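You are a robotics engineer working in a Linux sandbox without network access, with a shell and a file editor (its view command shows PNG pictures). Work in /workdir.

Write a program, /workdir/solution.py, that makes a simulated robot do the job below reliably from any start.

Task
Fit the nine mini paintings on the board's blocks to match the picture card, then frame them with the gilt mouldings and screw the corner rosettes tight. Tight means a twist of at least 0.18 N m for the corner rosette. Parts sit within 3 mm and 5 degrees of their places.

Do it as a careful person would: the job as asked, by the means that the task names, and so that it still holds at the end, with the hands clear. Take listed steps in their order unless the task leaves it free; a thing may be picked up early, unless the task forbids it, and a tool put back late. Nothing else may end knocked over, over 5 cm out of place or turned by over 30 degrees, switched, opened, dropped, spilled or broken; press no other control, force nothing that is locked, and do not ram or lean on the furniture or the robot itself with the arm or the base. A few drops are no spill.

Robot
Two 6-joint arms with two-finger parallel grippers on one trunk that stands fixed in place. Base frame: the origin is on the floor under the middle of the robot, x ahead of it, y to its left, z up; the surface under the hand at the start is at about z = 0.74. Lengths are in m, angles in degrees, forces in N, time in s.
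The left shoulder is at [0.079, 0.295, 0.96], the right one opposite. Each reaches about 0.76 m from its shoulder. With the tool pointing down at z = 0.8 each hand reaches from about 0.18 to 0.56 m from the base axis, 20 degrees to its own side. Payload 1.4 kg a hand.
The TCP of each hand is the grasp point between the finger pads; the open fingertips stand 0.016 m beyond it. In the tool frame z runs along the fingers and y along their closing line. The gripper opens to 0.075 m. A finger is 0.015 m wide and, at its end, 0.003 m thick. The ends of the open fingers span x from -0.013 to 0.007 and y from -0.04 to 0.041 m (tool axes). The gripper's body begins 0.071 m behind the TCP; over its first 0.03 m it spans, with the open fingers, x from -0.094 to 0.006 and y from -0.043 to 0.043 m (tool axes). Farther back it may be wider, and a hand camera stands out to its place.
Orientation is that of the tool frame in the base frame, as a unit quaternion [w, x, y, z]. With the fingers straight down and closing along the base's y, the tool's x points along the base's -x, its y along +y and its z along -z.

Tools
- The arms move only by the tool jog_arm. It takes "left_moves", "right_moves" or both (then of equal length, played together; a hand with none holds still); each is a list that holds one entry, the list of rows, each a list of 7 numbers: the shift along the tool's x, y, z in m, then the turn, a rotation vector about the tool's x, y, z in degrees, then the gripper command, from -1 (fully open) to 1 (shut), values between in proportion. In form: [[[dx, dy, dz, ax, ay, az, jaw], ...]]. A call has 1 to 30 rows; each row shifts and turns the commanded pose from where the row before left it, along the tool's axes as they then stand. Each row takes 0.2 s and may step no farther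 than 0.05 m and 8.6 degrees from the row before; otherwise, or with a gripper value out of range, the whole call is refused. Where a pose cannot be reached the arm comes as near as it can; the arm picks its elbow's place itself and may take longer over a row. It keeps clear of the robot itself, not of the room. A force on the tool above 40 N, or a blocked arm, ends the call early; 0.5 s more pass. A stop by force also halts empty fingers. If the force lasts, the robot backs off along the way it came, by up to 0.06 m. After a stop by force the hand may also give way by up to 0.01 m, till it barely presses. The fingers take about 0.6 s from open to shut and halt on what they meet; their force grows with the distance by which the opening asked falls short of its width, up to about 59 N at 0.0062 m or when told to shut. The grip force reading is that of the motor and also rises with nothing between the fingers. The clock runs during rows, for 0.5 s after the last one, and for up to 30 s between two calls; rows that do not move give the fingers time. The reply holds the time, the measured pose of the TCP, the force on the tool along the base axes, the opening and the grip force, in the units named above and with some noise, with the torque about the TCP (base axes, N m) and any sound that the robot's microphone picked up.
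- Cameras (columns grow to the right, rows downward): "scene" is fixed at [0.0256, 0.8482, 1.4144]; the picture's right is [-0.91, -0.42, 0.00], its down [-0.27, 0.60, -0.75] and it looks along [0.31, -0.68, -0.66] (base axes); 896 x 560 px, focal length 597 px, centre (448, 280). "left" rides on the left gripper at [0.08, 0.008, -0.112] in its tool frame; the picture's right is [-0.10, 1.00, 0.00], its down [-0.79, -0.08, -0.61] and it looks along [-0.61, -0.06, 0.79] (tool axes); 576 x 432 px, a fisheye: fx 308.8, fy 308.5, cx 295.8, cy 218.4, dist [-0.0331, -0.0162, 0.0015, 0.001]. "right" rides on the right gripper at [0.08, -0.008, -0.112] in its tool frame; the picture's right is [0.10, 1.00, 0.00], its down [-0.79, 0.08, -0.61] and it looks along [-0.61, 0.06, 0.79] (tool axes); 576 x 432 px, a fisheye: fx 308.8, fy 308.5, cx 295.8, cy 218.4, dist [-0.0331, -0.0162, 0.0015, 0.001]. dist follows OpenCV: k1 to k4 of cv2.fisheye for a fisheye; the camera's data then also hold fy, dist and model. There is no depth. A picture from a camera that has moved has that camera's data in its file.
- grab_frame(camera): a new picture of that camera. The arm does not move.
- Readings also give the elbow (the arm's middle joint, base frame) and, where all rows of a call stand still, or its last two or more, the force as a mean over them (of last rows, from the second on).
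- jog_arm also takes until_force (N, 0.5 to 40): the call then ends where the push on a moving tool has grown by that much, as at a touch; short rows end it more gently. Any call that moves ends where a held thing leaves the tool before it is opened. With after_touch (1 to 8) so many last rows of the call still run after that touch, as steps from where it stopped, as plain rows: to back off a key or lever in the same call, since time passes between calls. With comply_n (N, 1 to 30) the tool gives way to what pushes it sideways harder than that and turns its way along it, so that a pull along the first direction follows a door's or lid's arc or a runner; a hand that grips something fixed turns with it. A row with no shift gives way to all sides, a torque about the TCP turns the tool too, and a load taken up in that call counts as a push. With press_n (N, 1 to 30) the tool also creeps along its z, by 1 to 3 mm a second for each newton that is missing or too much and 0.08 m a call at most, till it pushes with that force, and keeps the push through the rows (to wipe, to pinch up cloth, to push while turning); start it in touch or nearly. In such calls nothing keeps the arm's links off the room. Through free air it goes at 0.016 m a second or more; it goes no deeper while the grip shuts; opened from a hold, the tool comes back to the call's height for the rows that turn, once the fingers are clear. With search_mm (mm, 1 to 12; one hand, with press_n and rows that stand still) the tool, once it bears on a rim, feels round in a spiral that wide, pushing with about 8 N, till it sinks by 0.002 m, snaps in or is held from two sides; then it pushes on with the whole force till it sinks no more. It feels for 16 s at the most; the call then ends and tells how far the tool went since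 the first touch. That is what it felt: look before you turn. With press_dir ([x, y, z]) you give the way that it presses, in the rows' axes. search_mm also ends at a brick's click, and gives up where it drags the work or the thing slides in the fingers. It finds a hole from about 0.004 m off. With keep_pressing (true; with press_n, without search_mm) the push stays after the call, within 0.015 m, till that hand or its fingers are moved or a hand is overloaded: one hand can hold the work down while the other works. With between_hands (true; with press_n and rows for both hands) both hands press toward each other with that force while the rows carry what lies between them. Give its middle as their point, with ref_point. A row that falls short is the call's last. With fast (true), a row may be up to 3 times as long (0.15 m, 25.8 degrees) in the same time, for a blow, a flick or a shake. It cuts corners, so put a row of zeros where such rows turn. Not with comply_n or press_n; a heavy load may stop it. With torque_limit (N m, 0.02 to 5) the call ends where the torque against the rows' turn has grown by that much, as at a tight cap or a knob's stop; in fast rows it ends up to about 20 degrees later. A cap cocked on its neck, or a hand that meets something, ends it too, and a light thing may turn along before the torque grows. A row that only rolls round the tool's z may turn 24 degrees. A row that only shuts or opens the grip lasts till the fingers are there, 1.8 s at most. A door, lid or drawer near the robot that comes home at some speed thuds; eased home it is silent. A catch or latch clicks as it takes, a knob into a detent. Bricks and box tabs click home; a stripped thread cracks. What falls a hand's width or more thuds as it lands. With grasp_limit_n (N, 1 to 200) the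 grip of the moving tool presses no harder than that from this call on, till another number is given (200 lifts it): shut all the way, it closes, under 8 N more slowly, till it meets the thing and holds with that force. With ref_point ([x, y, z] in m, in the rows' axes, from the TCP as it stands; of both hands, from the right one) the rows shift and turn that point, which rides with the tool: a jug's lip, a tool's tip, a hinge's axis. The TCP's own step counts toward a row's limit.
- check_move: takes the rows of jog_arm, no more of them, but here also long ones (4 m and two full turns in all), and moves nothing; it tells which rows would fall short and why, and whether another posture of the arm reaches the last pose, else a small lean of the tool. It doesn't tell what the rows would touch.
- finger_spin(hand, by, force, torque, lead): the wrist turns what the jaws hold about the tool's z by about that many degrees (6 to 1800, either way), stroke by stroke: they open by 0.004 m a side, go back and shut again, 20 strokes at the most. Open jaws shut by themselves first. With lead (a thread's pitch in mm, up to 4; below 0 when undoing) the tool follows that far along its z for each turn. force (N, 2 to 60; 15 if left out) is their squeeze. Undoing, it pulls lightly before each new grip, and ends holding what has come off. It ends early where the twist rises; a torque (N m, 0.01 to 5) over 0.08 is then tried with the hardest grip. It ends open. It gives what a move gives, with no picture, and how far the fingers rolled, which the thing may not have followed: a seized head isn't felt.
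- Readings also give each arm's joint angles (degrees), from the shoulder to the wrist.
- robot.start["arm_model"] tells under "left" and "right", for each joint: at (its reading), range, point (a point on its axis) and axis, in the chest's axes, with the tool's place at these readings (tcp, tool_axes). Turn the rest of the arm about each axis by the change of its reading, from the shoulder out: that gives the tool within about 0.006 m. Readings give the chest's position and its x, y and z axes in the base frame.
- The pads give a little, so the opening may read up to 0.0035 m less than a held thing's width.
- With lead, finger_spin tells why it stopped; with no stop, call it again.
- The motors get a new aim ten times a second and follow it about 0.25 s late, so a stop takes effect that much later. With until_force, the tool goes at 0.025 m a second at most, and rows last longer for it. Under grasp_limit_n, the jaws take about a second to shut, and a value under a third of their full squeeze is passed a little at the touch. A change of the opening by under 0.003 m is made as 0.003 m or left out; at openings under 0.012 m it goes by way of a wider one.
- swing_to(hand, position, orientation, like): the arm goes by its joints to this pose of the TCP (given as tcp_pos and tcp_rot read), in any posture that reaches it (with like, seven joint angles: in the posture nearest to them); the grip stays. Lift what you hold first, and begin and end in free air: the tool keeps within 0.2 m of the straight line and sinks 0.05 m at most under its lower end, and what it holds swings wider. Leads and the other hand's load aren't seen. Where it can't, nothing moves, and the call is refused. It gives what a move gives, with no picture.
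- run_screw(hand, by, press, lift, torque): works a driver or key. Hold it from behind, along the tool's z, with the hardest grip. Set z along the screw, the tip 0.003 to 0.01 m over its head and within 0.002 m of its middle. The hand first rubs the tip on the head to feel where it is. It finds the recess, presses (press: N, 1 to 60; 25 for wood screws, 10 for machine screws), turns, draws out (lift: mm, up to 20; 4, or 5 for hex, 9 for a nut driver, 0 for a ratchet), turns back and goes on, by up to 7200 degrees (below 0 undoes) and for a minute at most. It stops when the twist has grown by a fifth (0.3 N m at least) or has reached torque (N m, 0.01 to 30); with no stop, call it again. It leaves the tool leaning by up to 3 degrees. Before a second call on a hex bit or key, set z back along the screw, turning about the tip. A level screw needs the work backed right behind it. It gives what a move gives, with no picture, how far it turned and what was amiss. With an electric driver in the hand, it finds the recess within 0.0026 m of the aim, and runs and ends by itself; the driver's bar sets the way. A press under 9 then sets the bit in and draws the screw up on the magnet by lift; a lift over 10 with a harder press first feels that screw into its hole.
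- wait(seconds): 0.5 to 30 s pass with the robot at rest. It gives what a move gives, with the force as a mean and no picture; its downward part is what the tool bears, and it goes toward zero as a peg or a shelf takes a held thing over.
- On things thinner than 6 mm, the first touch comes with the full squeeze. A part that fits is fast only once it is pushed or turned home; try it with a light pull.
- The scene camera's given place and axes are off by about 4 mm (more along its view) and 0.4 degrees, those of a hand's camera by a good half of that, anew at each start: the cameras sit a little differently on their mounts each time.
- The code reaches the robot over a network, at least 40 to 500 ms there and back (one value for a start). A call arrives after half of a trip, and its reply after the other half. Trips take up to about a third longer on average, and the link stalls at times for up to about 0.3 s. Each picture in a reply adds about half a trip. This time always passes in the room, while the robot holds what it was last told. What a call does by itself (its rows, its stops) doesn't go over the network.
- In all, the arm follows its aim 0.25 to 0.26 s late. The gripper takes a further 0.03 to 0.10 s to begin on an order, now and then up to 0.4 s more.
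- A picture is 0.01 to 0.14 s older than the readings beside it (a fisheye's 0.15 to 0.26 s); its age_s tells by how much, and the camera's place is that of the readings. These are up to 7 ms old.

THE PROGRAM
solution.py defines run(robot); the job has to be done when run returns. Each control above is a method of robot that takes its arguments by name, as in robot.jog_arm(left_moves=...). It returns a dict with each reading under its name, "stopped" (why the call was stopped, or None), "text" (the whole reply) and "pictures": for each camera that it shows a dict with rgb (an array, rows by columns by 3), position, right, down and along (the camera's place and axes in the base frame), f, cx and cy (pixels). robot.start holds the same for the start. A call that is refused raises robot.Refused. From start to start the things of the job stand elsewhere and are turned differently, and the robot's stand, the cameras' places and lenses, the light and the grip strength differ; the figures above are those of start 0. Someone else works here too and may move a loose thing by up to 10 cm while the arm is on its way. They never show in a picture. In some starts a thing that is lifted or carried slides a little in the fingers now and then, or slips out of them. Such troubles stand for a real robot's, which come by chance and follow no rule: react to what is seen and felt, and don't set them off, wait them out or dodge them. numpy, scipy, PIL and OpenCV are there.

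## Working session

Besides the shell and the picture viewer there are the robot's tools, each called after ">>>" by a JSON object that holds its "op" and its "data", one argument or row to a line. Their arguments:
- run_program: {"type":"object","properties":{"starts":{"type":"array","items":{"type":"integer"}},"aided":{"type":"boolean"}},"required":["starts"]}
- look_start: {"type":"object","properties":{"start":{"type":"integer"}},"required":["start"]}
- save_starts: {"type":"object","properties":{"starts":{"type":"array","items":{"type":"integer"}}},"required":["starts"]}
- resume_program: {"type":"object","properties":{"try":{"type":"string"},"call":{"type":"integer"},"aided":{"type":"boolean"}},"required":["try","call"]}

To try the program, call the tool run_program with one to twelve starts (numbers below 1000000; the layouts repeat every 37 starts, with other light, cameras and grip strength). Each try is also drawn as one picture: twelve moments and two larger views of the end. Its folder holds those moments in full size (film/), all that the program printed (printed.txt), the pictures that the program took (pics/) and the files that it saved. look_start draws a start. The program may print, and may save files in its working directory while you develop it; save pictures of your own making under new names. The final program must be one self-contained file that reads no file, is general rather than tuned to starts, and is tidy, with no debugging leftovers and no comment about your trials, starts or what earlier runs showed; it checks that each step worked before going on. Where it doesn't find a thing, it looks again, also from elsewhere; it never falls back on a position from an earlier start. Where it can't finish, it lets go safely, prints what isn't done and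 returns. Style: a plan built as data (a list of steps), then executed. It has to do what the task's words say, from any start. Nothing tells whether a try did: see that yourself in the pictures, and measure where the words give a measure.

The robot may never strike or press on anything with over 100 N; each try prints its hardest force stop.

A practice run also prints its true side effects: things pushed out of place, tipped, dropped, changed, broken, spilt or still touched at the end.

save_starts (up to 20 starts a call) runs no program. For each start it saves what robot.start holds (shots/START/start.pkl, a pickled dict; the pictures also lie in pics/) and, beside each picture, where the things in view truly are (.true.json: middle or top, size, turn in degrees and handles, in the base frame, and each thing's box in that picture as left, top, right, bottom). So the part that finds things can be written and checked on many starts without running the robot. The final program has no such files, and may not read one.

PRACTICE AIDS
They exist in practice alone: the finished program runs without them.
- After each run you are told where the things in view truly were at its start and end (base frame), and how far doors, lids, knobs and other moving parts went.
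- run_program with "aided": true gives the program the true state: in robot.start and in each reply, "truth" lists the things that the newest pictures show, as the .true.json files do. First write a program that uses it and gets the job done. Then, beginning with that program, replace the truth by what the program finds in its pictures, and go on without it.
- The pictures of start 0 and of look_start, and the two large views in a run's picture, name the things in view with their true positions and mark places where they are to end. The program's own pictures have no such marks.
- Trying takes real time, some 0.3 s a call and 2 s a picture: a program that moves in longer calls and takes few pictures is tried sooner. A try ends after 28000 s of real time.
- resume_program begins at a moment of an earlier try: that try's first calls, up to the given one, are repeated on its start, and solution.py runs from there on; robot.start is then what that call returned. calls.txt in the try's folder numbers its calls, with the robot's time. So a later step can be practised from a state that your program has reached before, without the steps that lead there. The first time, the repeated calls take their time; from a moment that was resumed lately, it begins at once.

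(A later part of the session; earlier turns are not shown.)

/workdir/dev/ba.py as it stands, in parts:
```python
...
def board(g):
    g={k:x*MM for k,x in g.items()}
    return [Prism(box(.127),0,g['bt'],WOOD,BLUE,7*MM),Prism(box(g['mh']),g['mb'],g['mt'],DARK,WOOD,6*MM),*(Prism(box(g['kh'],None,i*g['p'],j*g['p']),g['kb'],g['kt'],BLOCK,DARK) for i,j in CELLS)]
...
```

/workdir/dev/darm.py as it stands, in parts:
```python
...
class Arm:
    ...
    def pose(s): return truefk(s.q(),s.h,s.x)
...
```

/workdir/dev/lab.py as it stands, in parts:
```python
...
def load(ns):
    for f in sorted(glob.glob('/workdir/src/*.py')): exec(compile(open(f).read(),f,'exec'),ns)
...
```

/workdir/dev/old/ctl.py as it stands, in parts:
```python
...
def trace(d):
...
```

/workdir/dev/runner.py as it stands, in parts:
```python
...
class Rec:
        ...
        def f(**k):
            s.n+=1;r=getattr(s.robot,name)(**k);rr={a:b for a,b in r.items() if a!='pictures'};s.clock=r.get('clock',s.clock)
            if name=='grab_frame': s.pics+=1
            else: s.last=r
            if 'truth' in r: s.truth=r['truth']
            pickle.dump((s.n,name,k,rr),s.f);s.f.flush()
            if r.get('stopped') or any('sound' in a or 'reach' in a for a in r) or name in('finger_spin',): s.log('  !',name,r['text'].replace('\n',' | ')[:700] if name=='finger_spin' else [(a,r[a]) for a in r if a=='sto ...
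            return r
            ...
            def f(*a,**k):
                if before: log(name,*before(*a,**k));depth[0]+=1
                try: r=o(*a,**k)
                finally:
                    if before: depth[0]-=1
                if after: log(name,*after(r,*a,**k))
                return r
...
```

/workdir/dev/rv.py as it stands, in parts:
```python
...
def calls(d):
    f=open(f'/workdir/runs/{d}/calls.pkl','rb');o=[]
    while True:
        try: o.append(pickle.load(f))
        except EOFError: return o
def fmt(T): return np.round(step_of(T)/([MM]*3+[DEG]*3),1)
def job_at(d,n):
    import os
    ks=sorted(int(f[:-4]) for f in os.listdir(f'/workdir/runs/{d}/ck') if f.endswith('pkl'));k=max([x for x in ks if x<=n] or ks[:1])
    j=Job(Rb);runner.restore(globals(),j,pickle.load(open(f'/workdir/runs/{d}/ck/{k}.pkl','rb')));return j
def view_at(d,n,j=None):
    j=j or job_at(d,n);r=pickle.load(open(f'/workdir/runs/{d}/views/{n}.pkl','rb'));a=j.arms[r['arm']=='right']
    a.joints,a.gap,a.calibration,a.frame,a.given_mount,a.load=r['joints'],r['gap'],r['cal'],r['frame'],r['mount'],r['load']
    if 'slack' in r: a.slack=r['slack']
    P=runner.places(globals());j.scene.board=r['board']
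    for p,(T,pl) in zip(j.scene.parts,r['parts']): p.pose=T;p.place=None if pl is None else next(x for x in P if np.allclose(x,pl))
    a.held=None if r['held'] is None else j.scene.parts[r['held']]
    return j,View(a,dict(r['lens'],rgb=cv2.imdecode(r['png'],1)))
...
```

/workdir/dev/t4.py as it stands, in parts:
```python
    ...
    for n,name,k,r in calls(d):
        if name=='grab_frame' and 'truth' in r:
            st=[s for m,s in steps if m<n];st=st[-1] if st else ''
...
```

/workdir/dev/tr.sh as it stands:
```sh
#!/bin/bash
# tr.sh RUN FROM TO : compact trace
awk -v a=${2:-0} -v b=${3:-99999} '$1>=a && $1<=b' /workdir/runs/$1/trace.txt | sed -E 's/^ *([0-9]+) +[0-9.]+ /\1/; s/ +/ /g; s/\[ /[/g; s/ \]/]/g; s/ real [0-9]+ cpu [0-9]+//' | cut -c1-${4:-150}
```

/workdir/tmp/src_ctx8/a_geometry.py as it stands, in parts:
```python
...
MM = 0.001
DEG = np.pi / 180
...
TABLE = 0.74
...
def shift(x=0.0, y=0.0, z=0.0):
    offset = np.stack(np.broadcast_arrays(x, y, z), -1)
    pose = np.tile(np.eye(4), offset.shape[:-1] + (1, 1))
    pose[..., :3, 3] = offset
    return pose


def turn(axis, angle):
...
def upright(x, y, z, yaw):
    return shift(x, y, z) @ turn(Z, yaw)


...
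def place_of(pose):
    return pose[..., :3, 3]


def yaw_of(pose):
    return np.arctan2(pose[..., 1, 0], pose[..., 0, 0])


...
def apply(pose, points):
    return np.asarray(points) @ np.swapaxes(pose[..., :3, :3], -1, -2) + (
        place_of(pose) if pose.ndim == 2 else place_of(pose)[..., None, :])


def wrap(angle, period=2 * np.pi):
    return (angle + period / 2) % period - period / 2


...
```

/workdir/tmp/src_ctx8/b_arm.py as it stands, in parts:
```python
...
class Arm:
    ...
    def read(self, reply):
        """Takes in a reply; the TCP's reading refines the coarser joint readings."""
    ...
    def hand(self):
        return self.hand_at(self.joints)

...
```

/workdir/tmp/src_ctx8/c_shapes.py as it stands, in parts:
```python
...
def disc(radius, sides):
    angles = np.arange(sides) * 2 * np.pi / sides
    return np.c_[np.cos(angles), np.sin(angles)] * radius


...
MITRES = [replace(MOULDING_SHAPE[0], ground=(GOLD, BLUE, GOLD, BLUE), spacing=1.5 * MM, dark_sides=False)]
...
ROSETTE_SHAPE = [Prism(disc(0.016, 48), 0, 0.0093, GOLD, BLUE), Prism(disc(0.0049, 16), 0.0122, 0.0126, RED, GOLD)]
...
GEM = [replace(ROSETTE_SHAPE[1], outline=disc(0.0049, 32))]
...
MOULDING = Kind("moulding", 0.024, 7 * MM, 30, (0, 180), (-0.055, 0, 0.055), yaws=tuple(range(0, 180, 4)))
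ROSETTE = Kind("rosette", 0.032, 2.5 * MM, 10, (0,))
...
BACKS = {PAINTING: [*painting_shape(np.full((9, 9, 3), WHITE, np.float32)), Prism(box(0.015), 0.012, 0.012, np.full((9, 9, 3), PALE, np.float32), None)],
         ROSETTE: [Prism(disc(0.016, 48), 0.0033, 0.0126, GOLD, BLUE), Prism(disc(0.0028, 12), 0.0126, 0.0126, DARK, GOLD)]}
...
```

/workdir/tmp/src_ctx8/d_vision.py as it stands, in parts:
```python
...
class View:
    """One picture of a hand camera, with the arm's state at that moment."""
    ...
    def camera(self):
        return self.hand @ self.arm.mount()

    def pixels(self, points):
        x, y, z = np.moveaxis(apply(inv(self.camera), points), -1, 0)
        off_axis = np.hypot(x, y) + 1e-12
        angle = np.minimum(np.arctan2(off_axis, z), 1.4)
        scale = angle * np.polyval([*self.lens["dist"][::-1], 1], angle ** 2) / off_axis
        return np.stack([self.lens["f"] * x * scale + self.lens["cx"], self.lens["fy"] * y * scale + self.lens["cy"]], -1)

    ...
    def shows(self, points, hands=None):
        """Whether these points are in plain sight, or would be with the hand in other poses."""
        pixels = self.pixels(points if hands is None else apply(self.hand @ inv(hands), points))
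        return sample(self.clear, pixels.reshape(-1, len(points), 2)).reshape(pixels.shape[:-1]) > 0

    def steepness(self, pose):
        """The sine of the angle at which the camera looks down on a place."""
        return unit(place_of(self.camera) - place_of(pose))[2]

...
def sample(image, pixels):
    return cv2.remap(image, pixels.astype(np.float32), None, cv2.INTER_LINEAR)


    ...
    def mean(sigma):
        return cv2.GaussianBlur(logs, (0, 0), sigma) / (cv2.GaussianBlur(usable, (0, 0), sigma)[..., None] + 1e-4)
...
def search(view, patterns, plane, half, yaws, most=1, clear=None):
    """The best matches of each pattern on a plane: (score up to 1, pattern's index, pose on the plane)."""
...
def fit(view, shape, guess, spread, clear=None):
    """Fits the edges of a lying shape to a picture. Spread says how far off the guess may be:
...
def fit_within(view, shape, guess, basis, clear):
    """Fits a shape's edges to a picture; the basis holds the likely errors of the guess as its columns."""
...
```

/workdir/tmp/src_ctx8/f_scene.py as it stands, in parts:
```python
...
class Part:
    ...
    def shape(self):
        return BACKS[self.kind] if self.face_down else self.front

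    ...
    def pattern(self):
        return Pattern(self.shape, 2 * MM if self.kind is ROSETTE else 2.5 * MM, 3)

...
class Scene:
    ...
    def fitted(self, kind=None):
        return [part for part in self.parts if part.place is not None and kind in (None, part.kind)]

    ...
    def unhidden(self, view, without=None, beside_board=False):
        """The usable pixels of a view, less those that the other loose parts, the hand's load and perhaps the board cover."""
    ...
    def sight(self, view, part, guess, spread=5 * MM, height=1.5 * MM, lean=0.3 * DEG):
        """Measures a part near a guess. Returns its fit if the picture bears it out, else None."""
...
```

```bash
cd /workdir; dev/tr.sh 033_start9 440 580 140 | grep -v "lower\|sight"
```

```text
441 see_work [0.4 1.2 12.3 0.2 0. 0.1] B [395.1 17.6 -0.3] n721 s0.88 F [-1.5 1. 0.] L [-1. -1.] p10.3 s1.00
446 see_work [0.4 0.2 13. 0.1 -0.2 -0.1] B [395.1 18.2 -0.2] n722 s0.88 F [0. 0. 0.2] L [-1.1 -0.9] p10.3 s1.00
446 steer
448 see_work [-0.5 -0.3 1.2 0. 0.1 -0.1] B [395. 18.3 -0.2] n674 s0.84 F [-0.6 1. 2.4] L [-0.8 -1.4] p10.2 s1.00
453 sits True [-0.7 -0.4 1.3 -0.3 0.3 -0.3] n125 s1.00 B [395.2 18.1 739.6 -0.1]
453 ===== fit painting 9
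453 take left painting 8 from (0.606 0.182 0.742 h-19 t20) to (0.329 -0.049 0.759 h-90 t20) final e0.5
468 grasp gap 0.049
471 see_load [-2. -1.8] p20.1 s1.00
473 see_work [3. 5.3 43.8 0.3 -0.4 -0.2] B [394.8 17.2 0.2] n519 s0.89 F [0.7 0. 0.2] L [-2.5 -1.1] p20.3 s1.00
478 see_work [-1.6 -0.7 12.4 0.1 0.5 -0.1] B [394.8 17.7 0.3] n499 s0.88 F [-0.2 0.6 0.6] L [-3.3 0.] p20.7 s1.00
483 see_work [0.5 -0.1 11.4 -0. -0.2 0.1] B [395.1 17.6 0.2] n491 s0.88 F [-0.1 0.2 -0.5] L [-3.3 0.] p20.6 s1.00
483 steer
485 see_work [1.9 1.6 9.7 0.5 -0.6 0.1] B [395. 17.9 0.3] n491 s0.88 F [0.5 0.8 4.2] L [-3.2 -0.] p20.7 s1.00
487 see_work [2.1 1.6 9.7 0.5 -0.6 0.1] B [394.9 17.8 0.3] n490 s0.88 F [0.4 -0.7 6.8] L [-3.2 -0.1] p20.7 s1.00
489 see_work [2.4 1.6 9.8 1. -1.2 -0.1] B [394.6 17.9 0.3] n489 s0.88 F [-0.5 0.1 7.1] L [-3.1 -0.2] p20.6 s1.00
491 see_work [2.5 1.6 9.9 1.2 -1.7 -0.1] B [394.3 18.1 0.2] n492 s0.88 F [-0.3 -1.6 5.7] L [-3. -0.4] p20.5 s1.00
493 see_work [2.6 1.6 9.9 1.2 -1.8 0.1] B [394. 17.3 0.2] n489 s0.87 F [1.3 -0.6 6.3] L [-3. -0.4] p20.6 s1.00
495 see_work [2.6 1.6 10. 1.5 -1.9 0.1] B [393.9 17.6 0.2] n481 s0.86 F [1.1 -0.7 4.6] L [-3. -0.4] p20.5 s1.00
499 see_work [-1.1 -1.9 10.3 -0.4 0.4 0.] B [395.1 18. 0.3] n500 s0.89 F [1.1 -0.2 -0.2] L [-3.4 0.2] p20.8 s1.00
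504 see_work [-0.2 0.4 12.3 0. -0.3 -0.3] B [395.6 17.4 0.3] n494 s0.88 F [-0.7 -0.1 0.5] L [-3.3 0.1] p20.8 s1.00
504 steer
506 see_work [2.4 4.1 9.8 0.9 -0.9 0.1] B [394.6 17.6 0.3] n488 s0.87 F [-1.1 1.2 2.9] L [-3.1 -0.2] p20.8 s1.00
508 see_work [2.5 4.1 9.9 1.3 -1.2 0.2] B [394. 17.1 0.2] n489 s0.87 F [1.2 0.3 5.8] L [-3.1 -0.3] p20.8 s1.00
510 see_work [2.6 4.1 10.1 1.7 -1.5 0.4] B [393.7 16.7 0.1] n494 s0.88 F [0.9 -0.5 5.] L [-3.1 -0.3] p20.8 s1.00
512 see_work [2.7 3.9 10.3 2. -1.9 0.1] B [393.6 16.8 0.1] n491 s0.87 F [0.2 -0.6 5.1] L [-3. -0.3] p20.8 s1.00
514 see_work [2.7 3.8 10.2 2. -1.8 0.2] B [393.7 16.9 0.2] n491 s0.87 F [0.7 0.4 4.3] L [-3. -0.4] p20.8 s1.00
516 see_work [2.8 3.6 10.2 2. -1.8 0.3] B [393.5 17.1 0.2] n491 s0.87 F [1.6 0.4 2.9] L [-3. -0.3] p20.8 s1.00
521 see_work [-0.9 -1.6 11.7 -0.3 0.4 -0.] B [394.9 17.3 0.3] n498 s0.88 F [-0.4 1.2 0.2] L [-3.4 0.2] p21.1 s1.00
525 see_work [-0.3 -0.9 11.1 -0.1 0.2 -0.] B [395.3 17.8 0.3] n494 s0.88 F [0.8 -0.5 -0.7] L [-3.5 0.4] p21.1 s1.00
525 steer
527 see_work [1.2 0.6 9.7 0.2 -0.2 -0.] B [394.7 18.1 0.3] n490 s0.88 F [-0.8 1.4 6.4] L [-3.4 0.2] p21.1 s1.00
529 see_work [1.4 0.7 9.6 0.2 -0.3 -0.] B [394.8 18.2 0.3] n491 s0.88 F [0.3 0.8 7.2] L [-3.3 0.1] p21.1 s1.00
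531 see_work [1.8 0.8 9.6 0.4 -0.8 0.] B [394.8 18. 0.3] n487 s0.87 F [-0.3 0. 7.1] L [-3.2 -0.1] p21.0 s1.00
533 see_work [2. 0.9 9.6 0.6 -1.2 0.] B [394.8 17.9 0.2] n487 s0.87 F [-0.4 0.3 6.4] L [-3.1 -0.2] p20.9 s1.00
535 see_work [2.1 1. 9.9 1.2 -1.8 0.1] B [394.6 18.1 0.2] n477 s0.85 F [0.3 -0.4 8.1] L [-3.1 -0.3] p21.0 s1.00
537 see_work [2.1 1. 9.8 1. -1.9 0.] B [394.8 18.6 0.2] n480 s0.85 F [-1. 1.1 5.7] L [-3. -0.3] p21.0 s1.00
537 SETBACK Setback('the painting does not go onto its block')
537 ===== recover
541 see_load [-3.1 -0.3] p21.1 s0.93
541 lay_down (0.462 0.208 0.740 h-62 t0)
543 see_load [-3.1 -0.2] p21.1 s1.00
552 ===== fit painting 9
552 take left painting 8 from (0.463 0.208 0.744 h-62 t10) to (0.329 -0.048 0.756 h-90 t10) final e0.2
560 grasp gap 0.049
562 see_load [-1.2 -1.7] p10.2 s1.00
564 see_work [-2.2 2.9 40.6 0.4 0.4 0.2] B [394.5 17.8 0.3] n559 s0.90 F [0. 0. -0.2] L [-1.5 -1.3] p10.6 s1.00
569 see_work [1.3 0.6 12.5 0.2 -0.3 -0.3] B [395.3 18.4 0.4] n498 s0.88 F [-0.9 -1.2 -0.3] L [-1.7 -1.] p10.6 s1.00
574 see_work [-0. 0.2 11.6 0.1 0.4 -0.] B [395.2 18.4 0.4] n503 s0.89 F [0. -0.2 -0.6] L [-1.8 -1.1] p11.0 s1.00
574 steer
576 see_work [-0.8 -0.4 2.4 0.3 -0.1 -0.] B [395. 18.8 0.4] n491 s0.87 F [1. -0.7 3.] L [-1.5 -1.2] p10.7 s1.00
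```

```bash
cd /workdir/dev; cat > t5.py <<'E'
from rv import *
import sys,glob,re,os
for d in sorted(glob.glob('/workdir/runs/033_*')):
    d=os.path.basename(d);j=job_at(d,0);cs=calls(d)
    n0=min(int(f[:-4]) for f in os.listdir(f'/workdir/runs/{d}/ck') if f.endswith('pkl'))
    th={}
    for n,name,k,r in cs:
        if n<=n0 and 'truth' in r and name=='grab_frame':
            for t in r['truth']:
                key=next((k for k,v in th.items() if v['name']==t['name'] and norm(np.subtract(v['centre'],t['centre']))<.003),len(th));th[key]=t
    o=[]
    for p in j.scene.parts:
        if p.pose is None: o.append(p.kind.name[0]+':-');continue
        c=[t for t in th.values() if p.kind.name in t['name']];t=min(c,key=lambda t:norm(np.subtract(t['centre'][:2],p.pose[:2,3])))
        e=norm(np.subtract(t['centre'][:2],p.pose[:2,3]))/MM;dy=wrap(yaw_of(p.pose)-(t['yaw']+(180 if p.kind is MOULDING else 0))*DEG)/DEG if p.kind is not ROSETTE else 0
        if e>8 or abs(dy)>3 or abs(p.pose[2,3]-TABLE)>.005: o.append('%s:%.0f/%.0f/z%.0f'%(p.kind.name[0],e,dy,(p.pose[2,3]-TABLE)/MM))
    print(d,n0,o)
for d,n in (('033_start20',984),('033_start23',944)):
    print([(m,r.get('left_gripper_width'),r.get('right_gripper_width')) for m,_,_,r in calls(d) if n-2<=m<=n])
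E
python t5.py; python rv.py 033_start2 1211,1396,464,589 2 1.2
```

```text
033_start1 65 ['p:9/-1/z2', 'p:8/0/z1', 'p:10/-1/z-2', 'r:315/0/z-1', 'r:94/0/z-1']
033_start12 65 ['r:125/0/z-1', 'm:11/0/z-2', 'r:165/0/z-1', 'm:12/1/z-4']
033_start2 65 ['r:85/0/z-1', 'm:-', 'r:108/0/z-1']
033_start20 64 ['p:9/-1/z-1', 'p:8/0/z-1', 'p:9/0/z1', 'p:9/1/z-2', 'r:87/0/z-1', 'm:9/0/z-3']
033_start22 66 ['p:17/-1/z-3', 'p:12/-1/z1', 'p:9/-1/z-0', 'p:11/-1/z2', 'p:12/-0/z4', 'p:10/-0/z2', 'p:14/-1/z1', 'p:11/-1/z-1', 'm:19/-1/z2', 'r:21/0/z-0', 'm:19/-1/z-3', 'r:22/0/z-0', 'm:15/-2/z-3', 'r:139/0/z-1', 'm:15/-1/z-2', 'r:62/0/z-1']
033_start23 70 ['p:15/-1/z-0', 'p:16/0/z0', 'p:15/1/z1', 'p:18/1/z0', 'p:18/0/z1', 'p:18/0/z1', 'p:18/0/z0', 'p:14/-0/z0', 'p:16/1/z0', 'm:12/-0/z1', 'r:96/0/z-1', 'm:13/1/z-0', 'm:11/0/z-2', 'r:8/0/z-1', 'm:-', 'r:120/0/z-1']
033_start32 68 ['r:146/0/z-1', 'r:257/0/z-1']
033_start9 70 ['p:13/-1/z-2', 'p:15/0/z1', 'p:13/1/z2', 'p:14/0/z-1', 'p:16/-0/z1', 'p:10/-0/z2', 'p:15/-0/z0', 'p:12/1/z-1', 'p:13/0/z-2', 'm:10/-0/z-1', 'r:85/0/z-1', 'm:11/-0/z1', 'm:9/1/z-3', 'r:128/0/z-0', 'm:-']
[(982, 0.0437, 0.0749), (983, 0.0437, 0.0749), (984, 0.0, 0.0749)]
[(942, 0.0439, 0.0748), (943, 0.0439, 0.0748), (944, 0.0, 0.0748)]
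```

View /workdir/tmp/a.png

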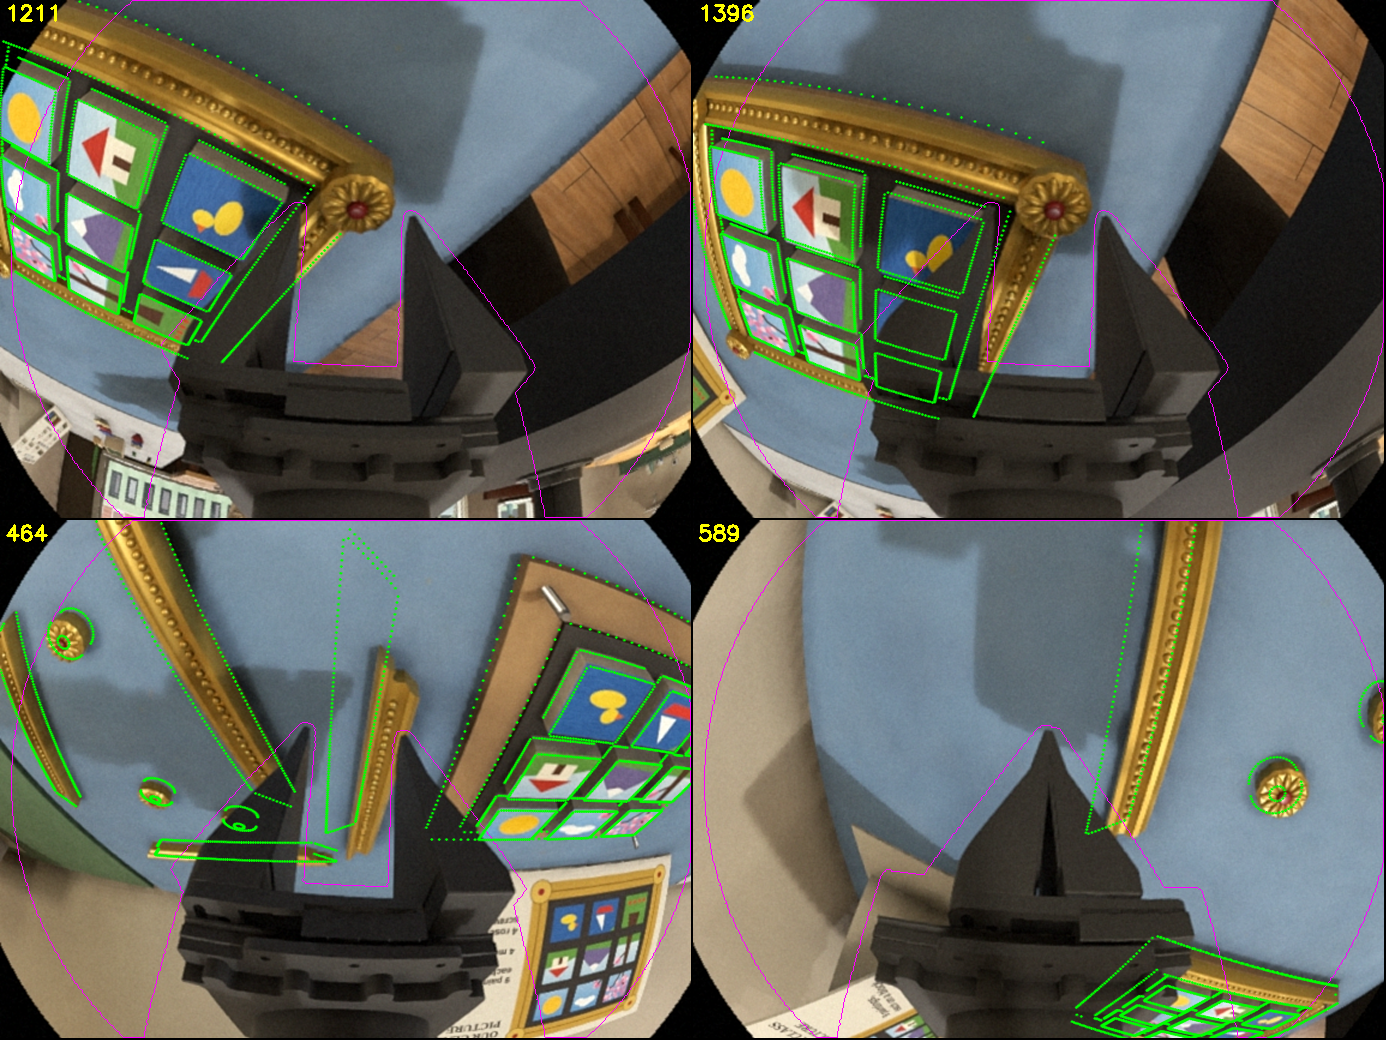

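```bash
cd /workdir/dev; cat > t6.py <<'E'
from rv import *
for d,lo,hi in (('033_start20',964,984),('033_start23',936,944)):
    j,v=view_at(d,lo if d.endswith('23') else 976);a=v.arm;B=j.scene.board;print(d,a.name,a.fingertips is not None)
    for m,name,k,r in calls(d):
        if lo<=m<=hi and name=='jog_arm':
            a.read(r);H=inv(B)@a.hand;print(m,len(k[a.name+'_moves'][0]),(place_of(H)/MM).round(1),'F',a.force,'gap',a.gap,'q',(a.joints/DEG).round(1))
E
python t6.py
```

```text
033_start20 left True
964 2 [121.5 112.6  35.3] F [-0.2  0.2  0.5] gap 0.0437 q [ -22.3   61.6   53.4   64.2   -8.6 -100.8]
965 2 [121.  112.9  35.6] F [ 1.6 -0.7  0.3] gap 0.0437 q [ -22.3   61.5   53.4   64.4   -8.6 -100.8]
966 2 [121.5 111.9  35.5] F [-1.8  0.8  0. ] gap 0.0437 q [ -22.3   61.5   53.5   64.1   -8.4 -100.8]
967 2 [120.7 112.3  35.7] F [ 1.2 -0.5 -1. ] gap 0.0437 q [ -22.3   61.5   53.5   64.3   -8.4 -100.8]
968 2 [120.9 112.3  35.6] F [ 1.  -1.2 -0.3] gap 0.0437 q [ -22.3   61.5   53.5   64.3   -8.4 -101. ]
969 2 [122.  111.8  35.5] F [ 2.  -0.6  0.3] gap 0.0437 q [ -22.3   61.5   53.5   64.    -8.4 -100.9]
970 2 [117.1 113.8  35.1] F [ 0.2 -0.5 -0.3] gap 0.0297 q [ -22.3   61.5   53.6   65.    -8.4 -100.9]
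971 25 [116.9 114.8  34.9] F [-1.6  1.   1. ] gap 0.0297 q [-25.7  61.8  53.   62.5  10.6  74.9]
972 2 [117.  114.8  35. ] F [-2.1  1.4 -2.2] gap 0.0297 q [-25.7  62.1  52.4  63.   10.6  75. ]
973 2 [122.2 112.3  40.4] F [-0.2 -0.1  0. ] gap 0.0437 q [-25.7  62.3  50.9  63.4  10.6  75. ]
974 15 [120.4 112.9  45.1] F [ 0.6 -0.1 -0.4] gap 0.0437 q [ -22.3   61.7   50.9   67.2   -8.6 -100.6]
977 5 [127.6 110.1  40.9] F [2.  0.8 4.9] gap 0.0437 q [ -22.3   61.7   51.9   64.4   -8.6 -100.9]
978 2 [127.  110.3  40.4] F [0.2 0.8 2.5] gap 0.0437 q [ -22.3   61.5   52.3   64.2   -8.6 -100.9]
979 2 [127.  110.3  40.4] F [1.7 0.4 3.7] gap 0.0437 q [ -22.3   61.5   52.3   64.2   -8.6 -100.8]
980 2 [126.5 110.5  41. ] F [-1.6  0.3  1.5] gap 0.0437 q [ -22.3   61.6   52.1   64.6   -8.6 -100.8]
981 2 [126.6 110.5  41.1] F [ 0.  -0.4  2.6] gap 0.0437 q [ -22.3   61.6   52.    64.6   -8.6 -100.8]
982 2 [126.6 110.5  41.1] F [0.4 0.1 2.8] gap 0.0437 q [ -22.3   61.6   52.    64.6   -8.6 -100.8]
983 2 [126.6 110.5  41.1] F [ 0.3 -0.9  2.8] gap 0.0437 q [ -22.3   61.6   52.    64.6   -8.6 -100.8]
984 2 [119.1 112.5  40.2] F [-0.6  0.3  3.1] gap 0.0 q [ -22.3   61.7   52.    66.2   -8.3 -100.3]
033_start23 left True
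937 6 [-109.1  109.6   46.9] F [-0.3 -0.7 11.6] gap 0.0439 q [-35.5  15.3 129.4  28.9  -8.6 -78.3]
938 2 [-110.2  109.4   46.4] F [-1.   0.1 18.3] gap 0.0439 q [-35.3  14.1 131.4  26.6  -8.1 -78. ]
939 2 [-110.3  110.1   45.6] F [-0.6  0.2 23.2] gap 0.0439 q [-35.1  14.4 131.1  26.9  -7.9 -78. ]
940 2 [-110.1  110.3   45.6] F [-1.4 -0.3 23.6] gap 0.0439 q [-35.   14.4 131.1  26.9  -7.9 -78. ]
941 2 [-110.3  110.4   45.6] F [-1.1  0.6 24.6] gap 0.0439 q [-35.   14.4 131.1  27.   -7.9 -78. ]
942 2 [-110.3  110.4   45.6] F [-1.2  0.4 24.8] gap 0.0439 q [-35.   14.4 131.1  27.   -7.9 -78. ]
943 2 [-110.3  110.4   45.6] F [-0.4 -0.9 24.9] gap 0.0439 q [-35.   14.4 131.1  27.   -7.9 -78. ]
944 2 [-118.2  117.9   44.8] F [-1.5  2.4 24.9] gap 0.0 q [-35.2  14.4 131.3  29.   -8.6 -78.1]
```

```bash
cd /workdir/dev; cat > t7.py <<'E'
from rv import *
import sys,os
def survey_views(d):
    j=job_at(d,0);ns=sorted(int(f[:-4]) for f in os.listdir(f'/workdir/runs/{d}/views'));n0=min(int(f[:-4]) for f in os.listdir(f'/workdir/runs/{d}/ck') if f.endswith('pkl'))
    ns=[n for n in ns if n<=n0];vs=[]
    for n in ns[:8]+ns[15:23]:
        r=pickle.load(open(f'/workdir/runs/{d}/views/{n}.pkl','rb'));a=j.arms[r['arm']=='right'];a.joints,a.gap=r['joints'],r['gap'];v=View(a,dict(r['lens'],rgb=cv2.imdecode(r['png'],1)));v.n=n;vs.append(v)
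    return j,vs
if __name__=='__main__':
  for d in sys.argv[1:]:
    j,vs=survey_views(d);S=j.scene;th=[t for t in [r for n,_,_,r in calls(d) if n==vs[-1].n][0]['truth']];al={}
    for n,_,_,r in calls(d):
        if n<=vs[-1].n:
            for t in r.get('truth',[]):
                if 'mould' in t['name']: al[tuple(np.round(t['centre'][:2],2))]=t
    ms=[p for p in S.parts if p.kind is MOULDING];part=ms[0];known=[p.pose for p in ms if p.pose is not None]
    for p in ms: p.pose=None
    for t in al.values():
        if any(norm(T[:2,3]-t['centre'][:2])<.03 for T in known): continue
        T=upright(*t['centre'][:2],TABLE,(t['yaw']+180)*DEG);print(d,t['centre'],t['yaw'])
        for v in vs[8:]:
            if v.shows(apply(T,part.shape[0].hull)).mean()<.3: continue
            middle = place_of(v.camera) - 0.5 * (v.camera[2, 3] - TABLE) * v.hand[:3, 2] / v.hand[2, 2]
            m=[x for x in search(v,[part.pattern()],shift(*middle[:2],TABLE+.01),(.26,.26),np.multiply(MOULDING.yaws,DEG),6,S.unhidden(v)) if norm((x[2]-T)[:2,3])<.06]
            o=[]
            for ang in (0,180):
                f=S.sight(v,part,T@turn(Z,ang*DEG),6*MM)
                g=f and fit(v,MITRES,f.pose,(1*MM,1e-4,1e-4,1e-4),S.unhidden(v,part,True))
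                o.append(f and (f.count,round(f.support,2),g.count,round(g.support,2)))
            print('  ',v.n,'shown %.2f'%v.shows(apply(T,part.shape[0].hull)).mean(),[(round(x[0],2),fmt(inv(T)@x[2])[[0,1,5]]) for x in m][:1],o)
E
python t7.py 033_start2 033_start23 033_start9
```

```text
033_start2 [0.388, -0.462, 0.747] 160.0
   37 shown 0.68 [(0.7, array([ 16. ,  -3.3, 180. ]))] [(116, np.float64(0.97), 24, np.float64(0.83)), (99, np.float64(0.83), 5, np.float64(0.23))]
   39 shown 0.97 [(0.57, array([ 15.7,   1.7, 180. ]))] [(161, np.float64(0.97), 33, np.float64(0.75)), (123, np.float64(0.65), 2, np.float64(0.05))]
   41 shown 0.37 [(0.45, array([ 27.1,  -2.6, 180. ]))] [(61, np.float64(0.95), 15, np.float64(0.68)), (46, np.float64(0.75), 5, np.float64(0.23))]
   43 shown 1.00 [(0.83, array([ -2.6,  -3. , 180. ]))] [(173, np.float64(0.94), 30, np.float64(0.68)), (140, np.float64(0.79), 7, np.float64(0.17))]
   47 shown 0.31 [] [(44, np.float64(0.86), 15, np.float64(0.68)), (36, np.float64(0.67), 0, np.float64(0.0))]
033_start23 [0.66, -0.373, 0.747] 106.0
   39 shown 0.48 [(0.34, array([  18.1,   -3.8, -178. ]))] [(82, np.float64(0.88), 20, np.float64(0.91)), (69, np.float64(0.77), 2, np.float64(0.09))]
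   41 shown 1.00 [(0.61, array([   7.4,   -7.6, -178. ]))] [(171, np.float64(0.92), 37, np.float64(0.84)), (143, np.float64(0.82), 8, np.float64(0.18))]
   43 shown 0.94 [] [(173, np.float64(0.9), 44, np.float64(1.0)), (142, np.float64(0.85), 7, np.float64(0.21))]
   45 shown 0.88 [] [(159, np.float64(0.9), 44, np.float64(1.0)), (133, np.float64(0.82), 2, np.float64(0.06))]
   47 shown 0.53 [] [(96, np.float64(0.89), 19, np.float64(0.86)), (79, np.float64(0.85), 3, np.float64(0.14))]
   49 shown 1.00 [] [(172, np.float64(0.93), 39, np.float64(0.89)), (146, np.float64(0.84), 11, np.float64(0.25))]
   51 shown 1.00 [] [(174, np.float64(0.94), 44, np.float64(1.0)), (145, np.float64(0.83), 12, np.float64(0.27))]
   53 shown 1.00 [(0.47, array([ -24.9,   -2.2, -178. ]))] [(172, np.float64(0.93), 38, np.float64(0.86)), (144, np.float64(0.83), 10, np.float64(0.23))]
033_start9 [0.503, -0.201, 0.747] 0.0
   41 shown 0.80 [(0.62, array([ -10.7,   -1.6, -180. ]))] [(122, np.float64(0.95), 12, np.float64(0.48)), (101, np.float64(0.78), 1, np.float64(0.04))]
   43 shown 1.00 [(0.61, array([  -8.5,    0.8, -180. ]))] [(172, np.float64(0.99), 36, np.float64(0.82)), None]
   45 shown 0.38 [] [(66, np.float64(0.99), 22, np.float64(1.0)), None]
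   47 shown 1.00 [(0.65, array([  -6.3,    1.4, -180. ]))] [(168, np.float64(0.97), 31, np.float64(0.7)), (138, np.float64(0.75), 3, np.float64(0.07))]
   49 shown 1.00 [(0.74, array([   9.2,   -2.3, -180. ]))] [(149, np.float64(0.81), 26, np.float64(0.59)), (138, np.float64(0.75), 4, np.float64(0.09))]
   51 shown 0.67 [(0.68, array([ -18.5,   -1.7, -180. ]))] [None, (85, np.float64(0.69), 3, np.float64(0.14))]
   53 shown 0.31 [(0.39, array([ 3. , -7.5, -4. ]))] [(34, np.float64(0.71), 16, np.float64(0.73)), None]
```

```bash
cd /workdir/dev; cat > t8.py <<'E'
from rv import *
import sys,os,glob,re
def colours(view,pose,outline,height): return sample(view.rgb, view.pixels(apply(pose, np.c_[outline, [height] * len(outline)]))[None])[0] + 8
def stat(v,T):
    o=[]
    rim=np.median(colours(v,T,disc(.011,12),.0105),0)
    for r in (2,3.3):
        c=colours(v,T,disc(r*MM,12),.012)/rim;o+=[np.median(c[:,0])/np.median(c[:,1]),np.percentile(c[:,0]/c[:,1],75)]
    c=colours(v,T,disc(1.5*MM,12),.012)/rim
    return o+[np.median(c[:,0])]
up=[];dn=[]
for d in sorted(glob.glob('/workdir/runs/03[123]_*')):
    d=os.path.basename(d)
    if not os.path.exists(f'/workdir/runs/{d}/ck'): continue
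    ns=sorted(int(f[:-4]) for f in os.listdir(f'/workdir/runs/{d}/views'));T={n:r['truth'] for n,nm,_,r in calls(d) if nm=='grab_frame' and 'truth' in r}
    tr=open(f'/workdir/runs/{d}/trace.txt').read();j=job_at(d,0)
    sits=[int(x) for x in re.findall(r'^ *(\d+) +[\d.]+ +sits \w+ .* n(?:3[0-2]|2\d) ',tr,re.M)]
    for n in ns[::1]:
        if n in sits[::2]:
            j,v=view_at(d,n,j);p=min(j.scene.fitted(ROSETTE),key=lambda p:norm((p.pose-v.hand)[:2,3]))
            f=fit_within(v,GEM,j.scene.board@p.place@shift(z=-5*MM),np.diag([1*MM,1*MM,4*MM,1e-3,1e-3,1e-3]),v.clear)
            if f.support>.65: up.append(stat(v,f.pose)+[0])
        elif n<120 and n%3==0 or any('ros' in t['name'] and t['tilt']>170 for t in T.get(n,[])):
            j,v=view_at(d,n,j)
            if v.arm.held or j.scene.board is None: continue
            for t in T.get(n,[]):
                if 'ros' in t['name'] and t['centre'][2]<.75 and (t['tilt']<5 or t['tilt']>170):
                    G=upright(*t['centre'][:2],TABLE,0)
                    if not v.shows(apply(G,ROSETTE_SHAPE[0].hull)).all() or v.steepness(G)<.4: continue
                    sh=ROSETTE_SHAPE if t['tilt']<5 else BACKS[ROSETTE]
                    f=fit(v,sh,G,(8*MM,1.5*MM,.005,1e-4));f=fit(v,sh,f.pose,(1.5*MM,1.5*MM,.005,1e-4))
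                    if f.support>.65 and f.count>=30:
                        (up if t['tilt']<5 else dn).append(stat(v,f.pose)+[1])
                        if t['tilt']>170:
                            f=fit(v,ROSETTE_SHAPE,f.pose,(2*MM,1.5*MM,.005,1e-4));dn.append(stat(v,f.pose)+[2])
up=np.array(up);dn=np.array(dn);np.set_printoptions(precision=2)
for nm,a in (('sits',up[up[:,-1]==0]),('table',up[up[:,-1]==1]),('down',dn[dn[:,-1]==1]),('down as up',dn[dn[:,-1]==2])):
    print(nm,len(a));print(np.percentile(a[:,:-1],[0,2,10,50,90,98,100],axis=0).T)
E
time python t8.py
```

```text
sits 285
[[1.4  1.48 1.65 1.87 2.15 2.22 2.36]
 [1.65 1.7  1.81 2.09 2.4  2.53 2.79]
 [1.49 1.67 1.84 2.03 2.34 2.45 2.66]
 [1.58 1.85 1.97 2.19 2.45 2.58 2.87]
 [0.52 0.64 0.69 0.8  0.95 1.01 1.18]]
table 19
[[1.27 1.27 1.29 1.6  1.95 1.99 2.  ]
 [1.29 1.3  1.34 1.69 2.13 2.29 2.34]
 [1.19 1.21 1.27 1.53 1.77 1.86 1.88]
 [1.27 1.28 1.32 1.59 1.84 2.12 2.13]
 [0.61 0.63 0.69 0.8  0.91 1.01 1.06]]
down 20
[[1.06 1.06 1.07 1.1  1.25 1.33 1.33]
 [1.08 1.09 1.09 1.12 1.34 1.45 1.5 ]
 [1.   1.   1.   1.02 1.03 1.03 1.04]
 [1.02 1.02 1.03 1.04 1.06 1.07 1.07]
 [0.16 0.17 0.25 0.5  0.63 0.66 0.66]]
down as up 20
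[[0.99 0.99 1.01 1.04 1.14 1.21 1.23]
 [1.05 1.05 1.07 1.11 1.43 1.6  1.68]
 [0.99 0.99 0.99 1.01 1.02 1.03 1.03]
 [1.02 1.03 1.04 1.06 1.1  1.16 1.17]
 [0.21 0.23 0.34 0.72 0.79 0.82 0.83]]
real	0m19.847s
user	0m18.506s
sys	0m0.471s
```

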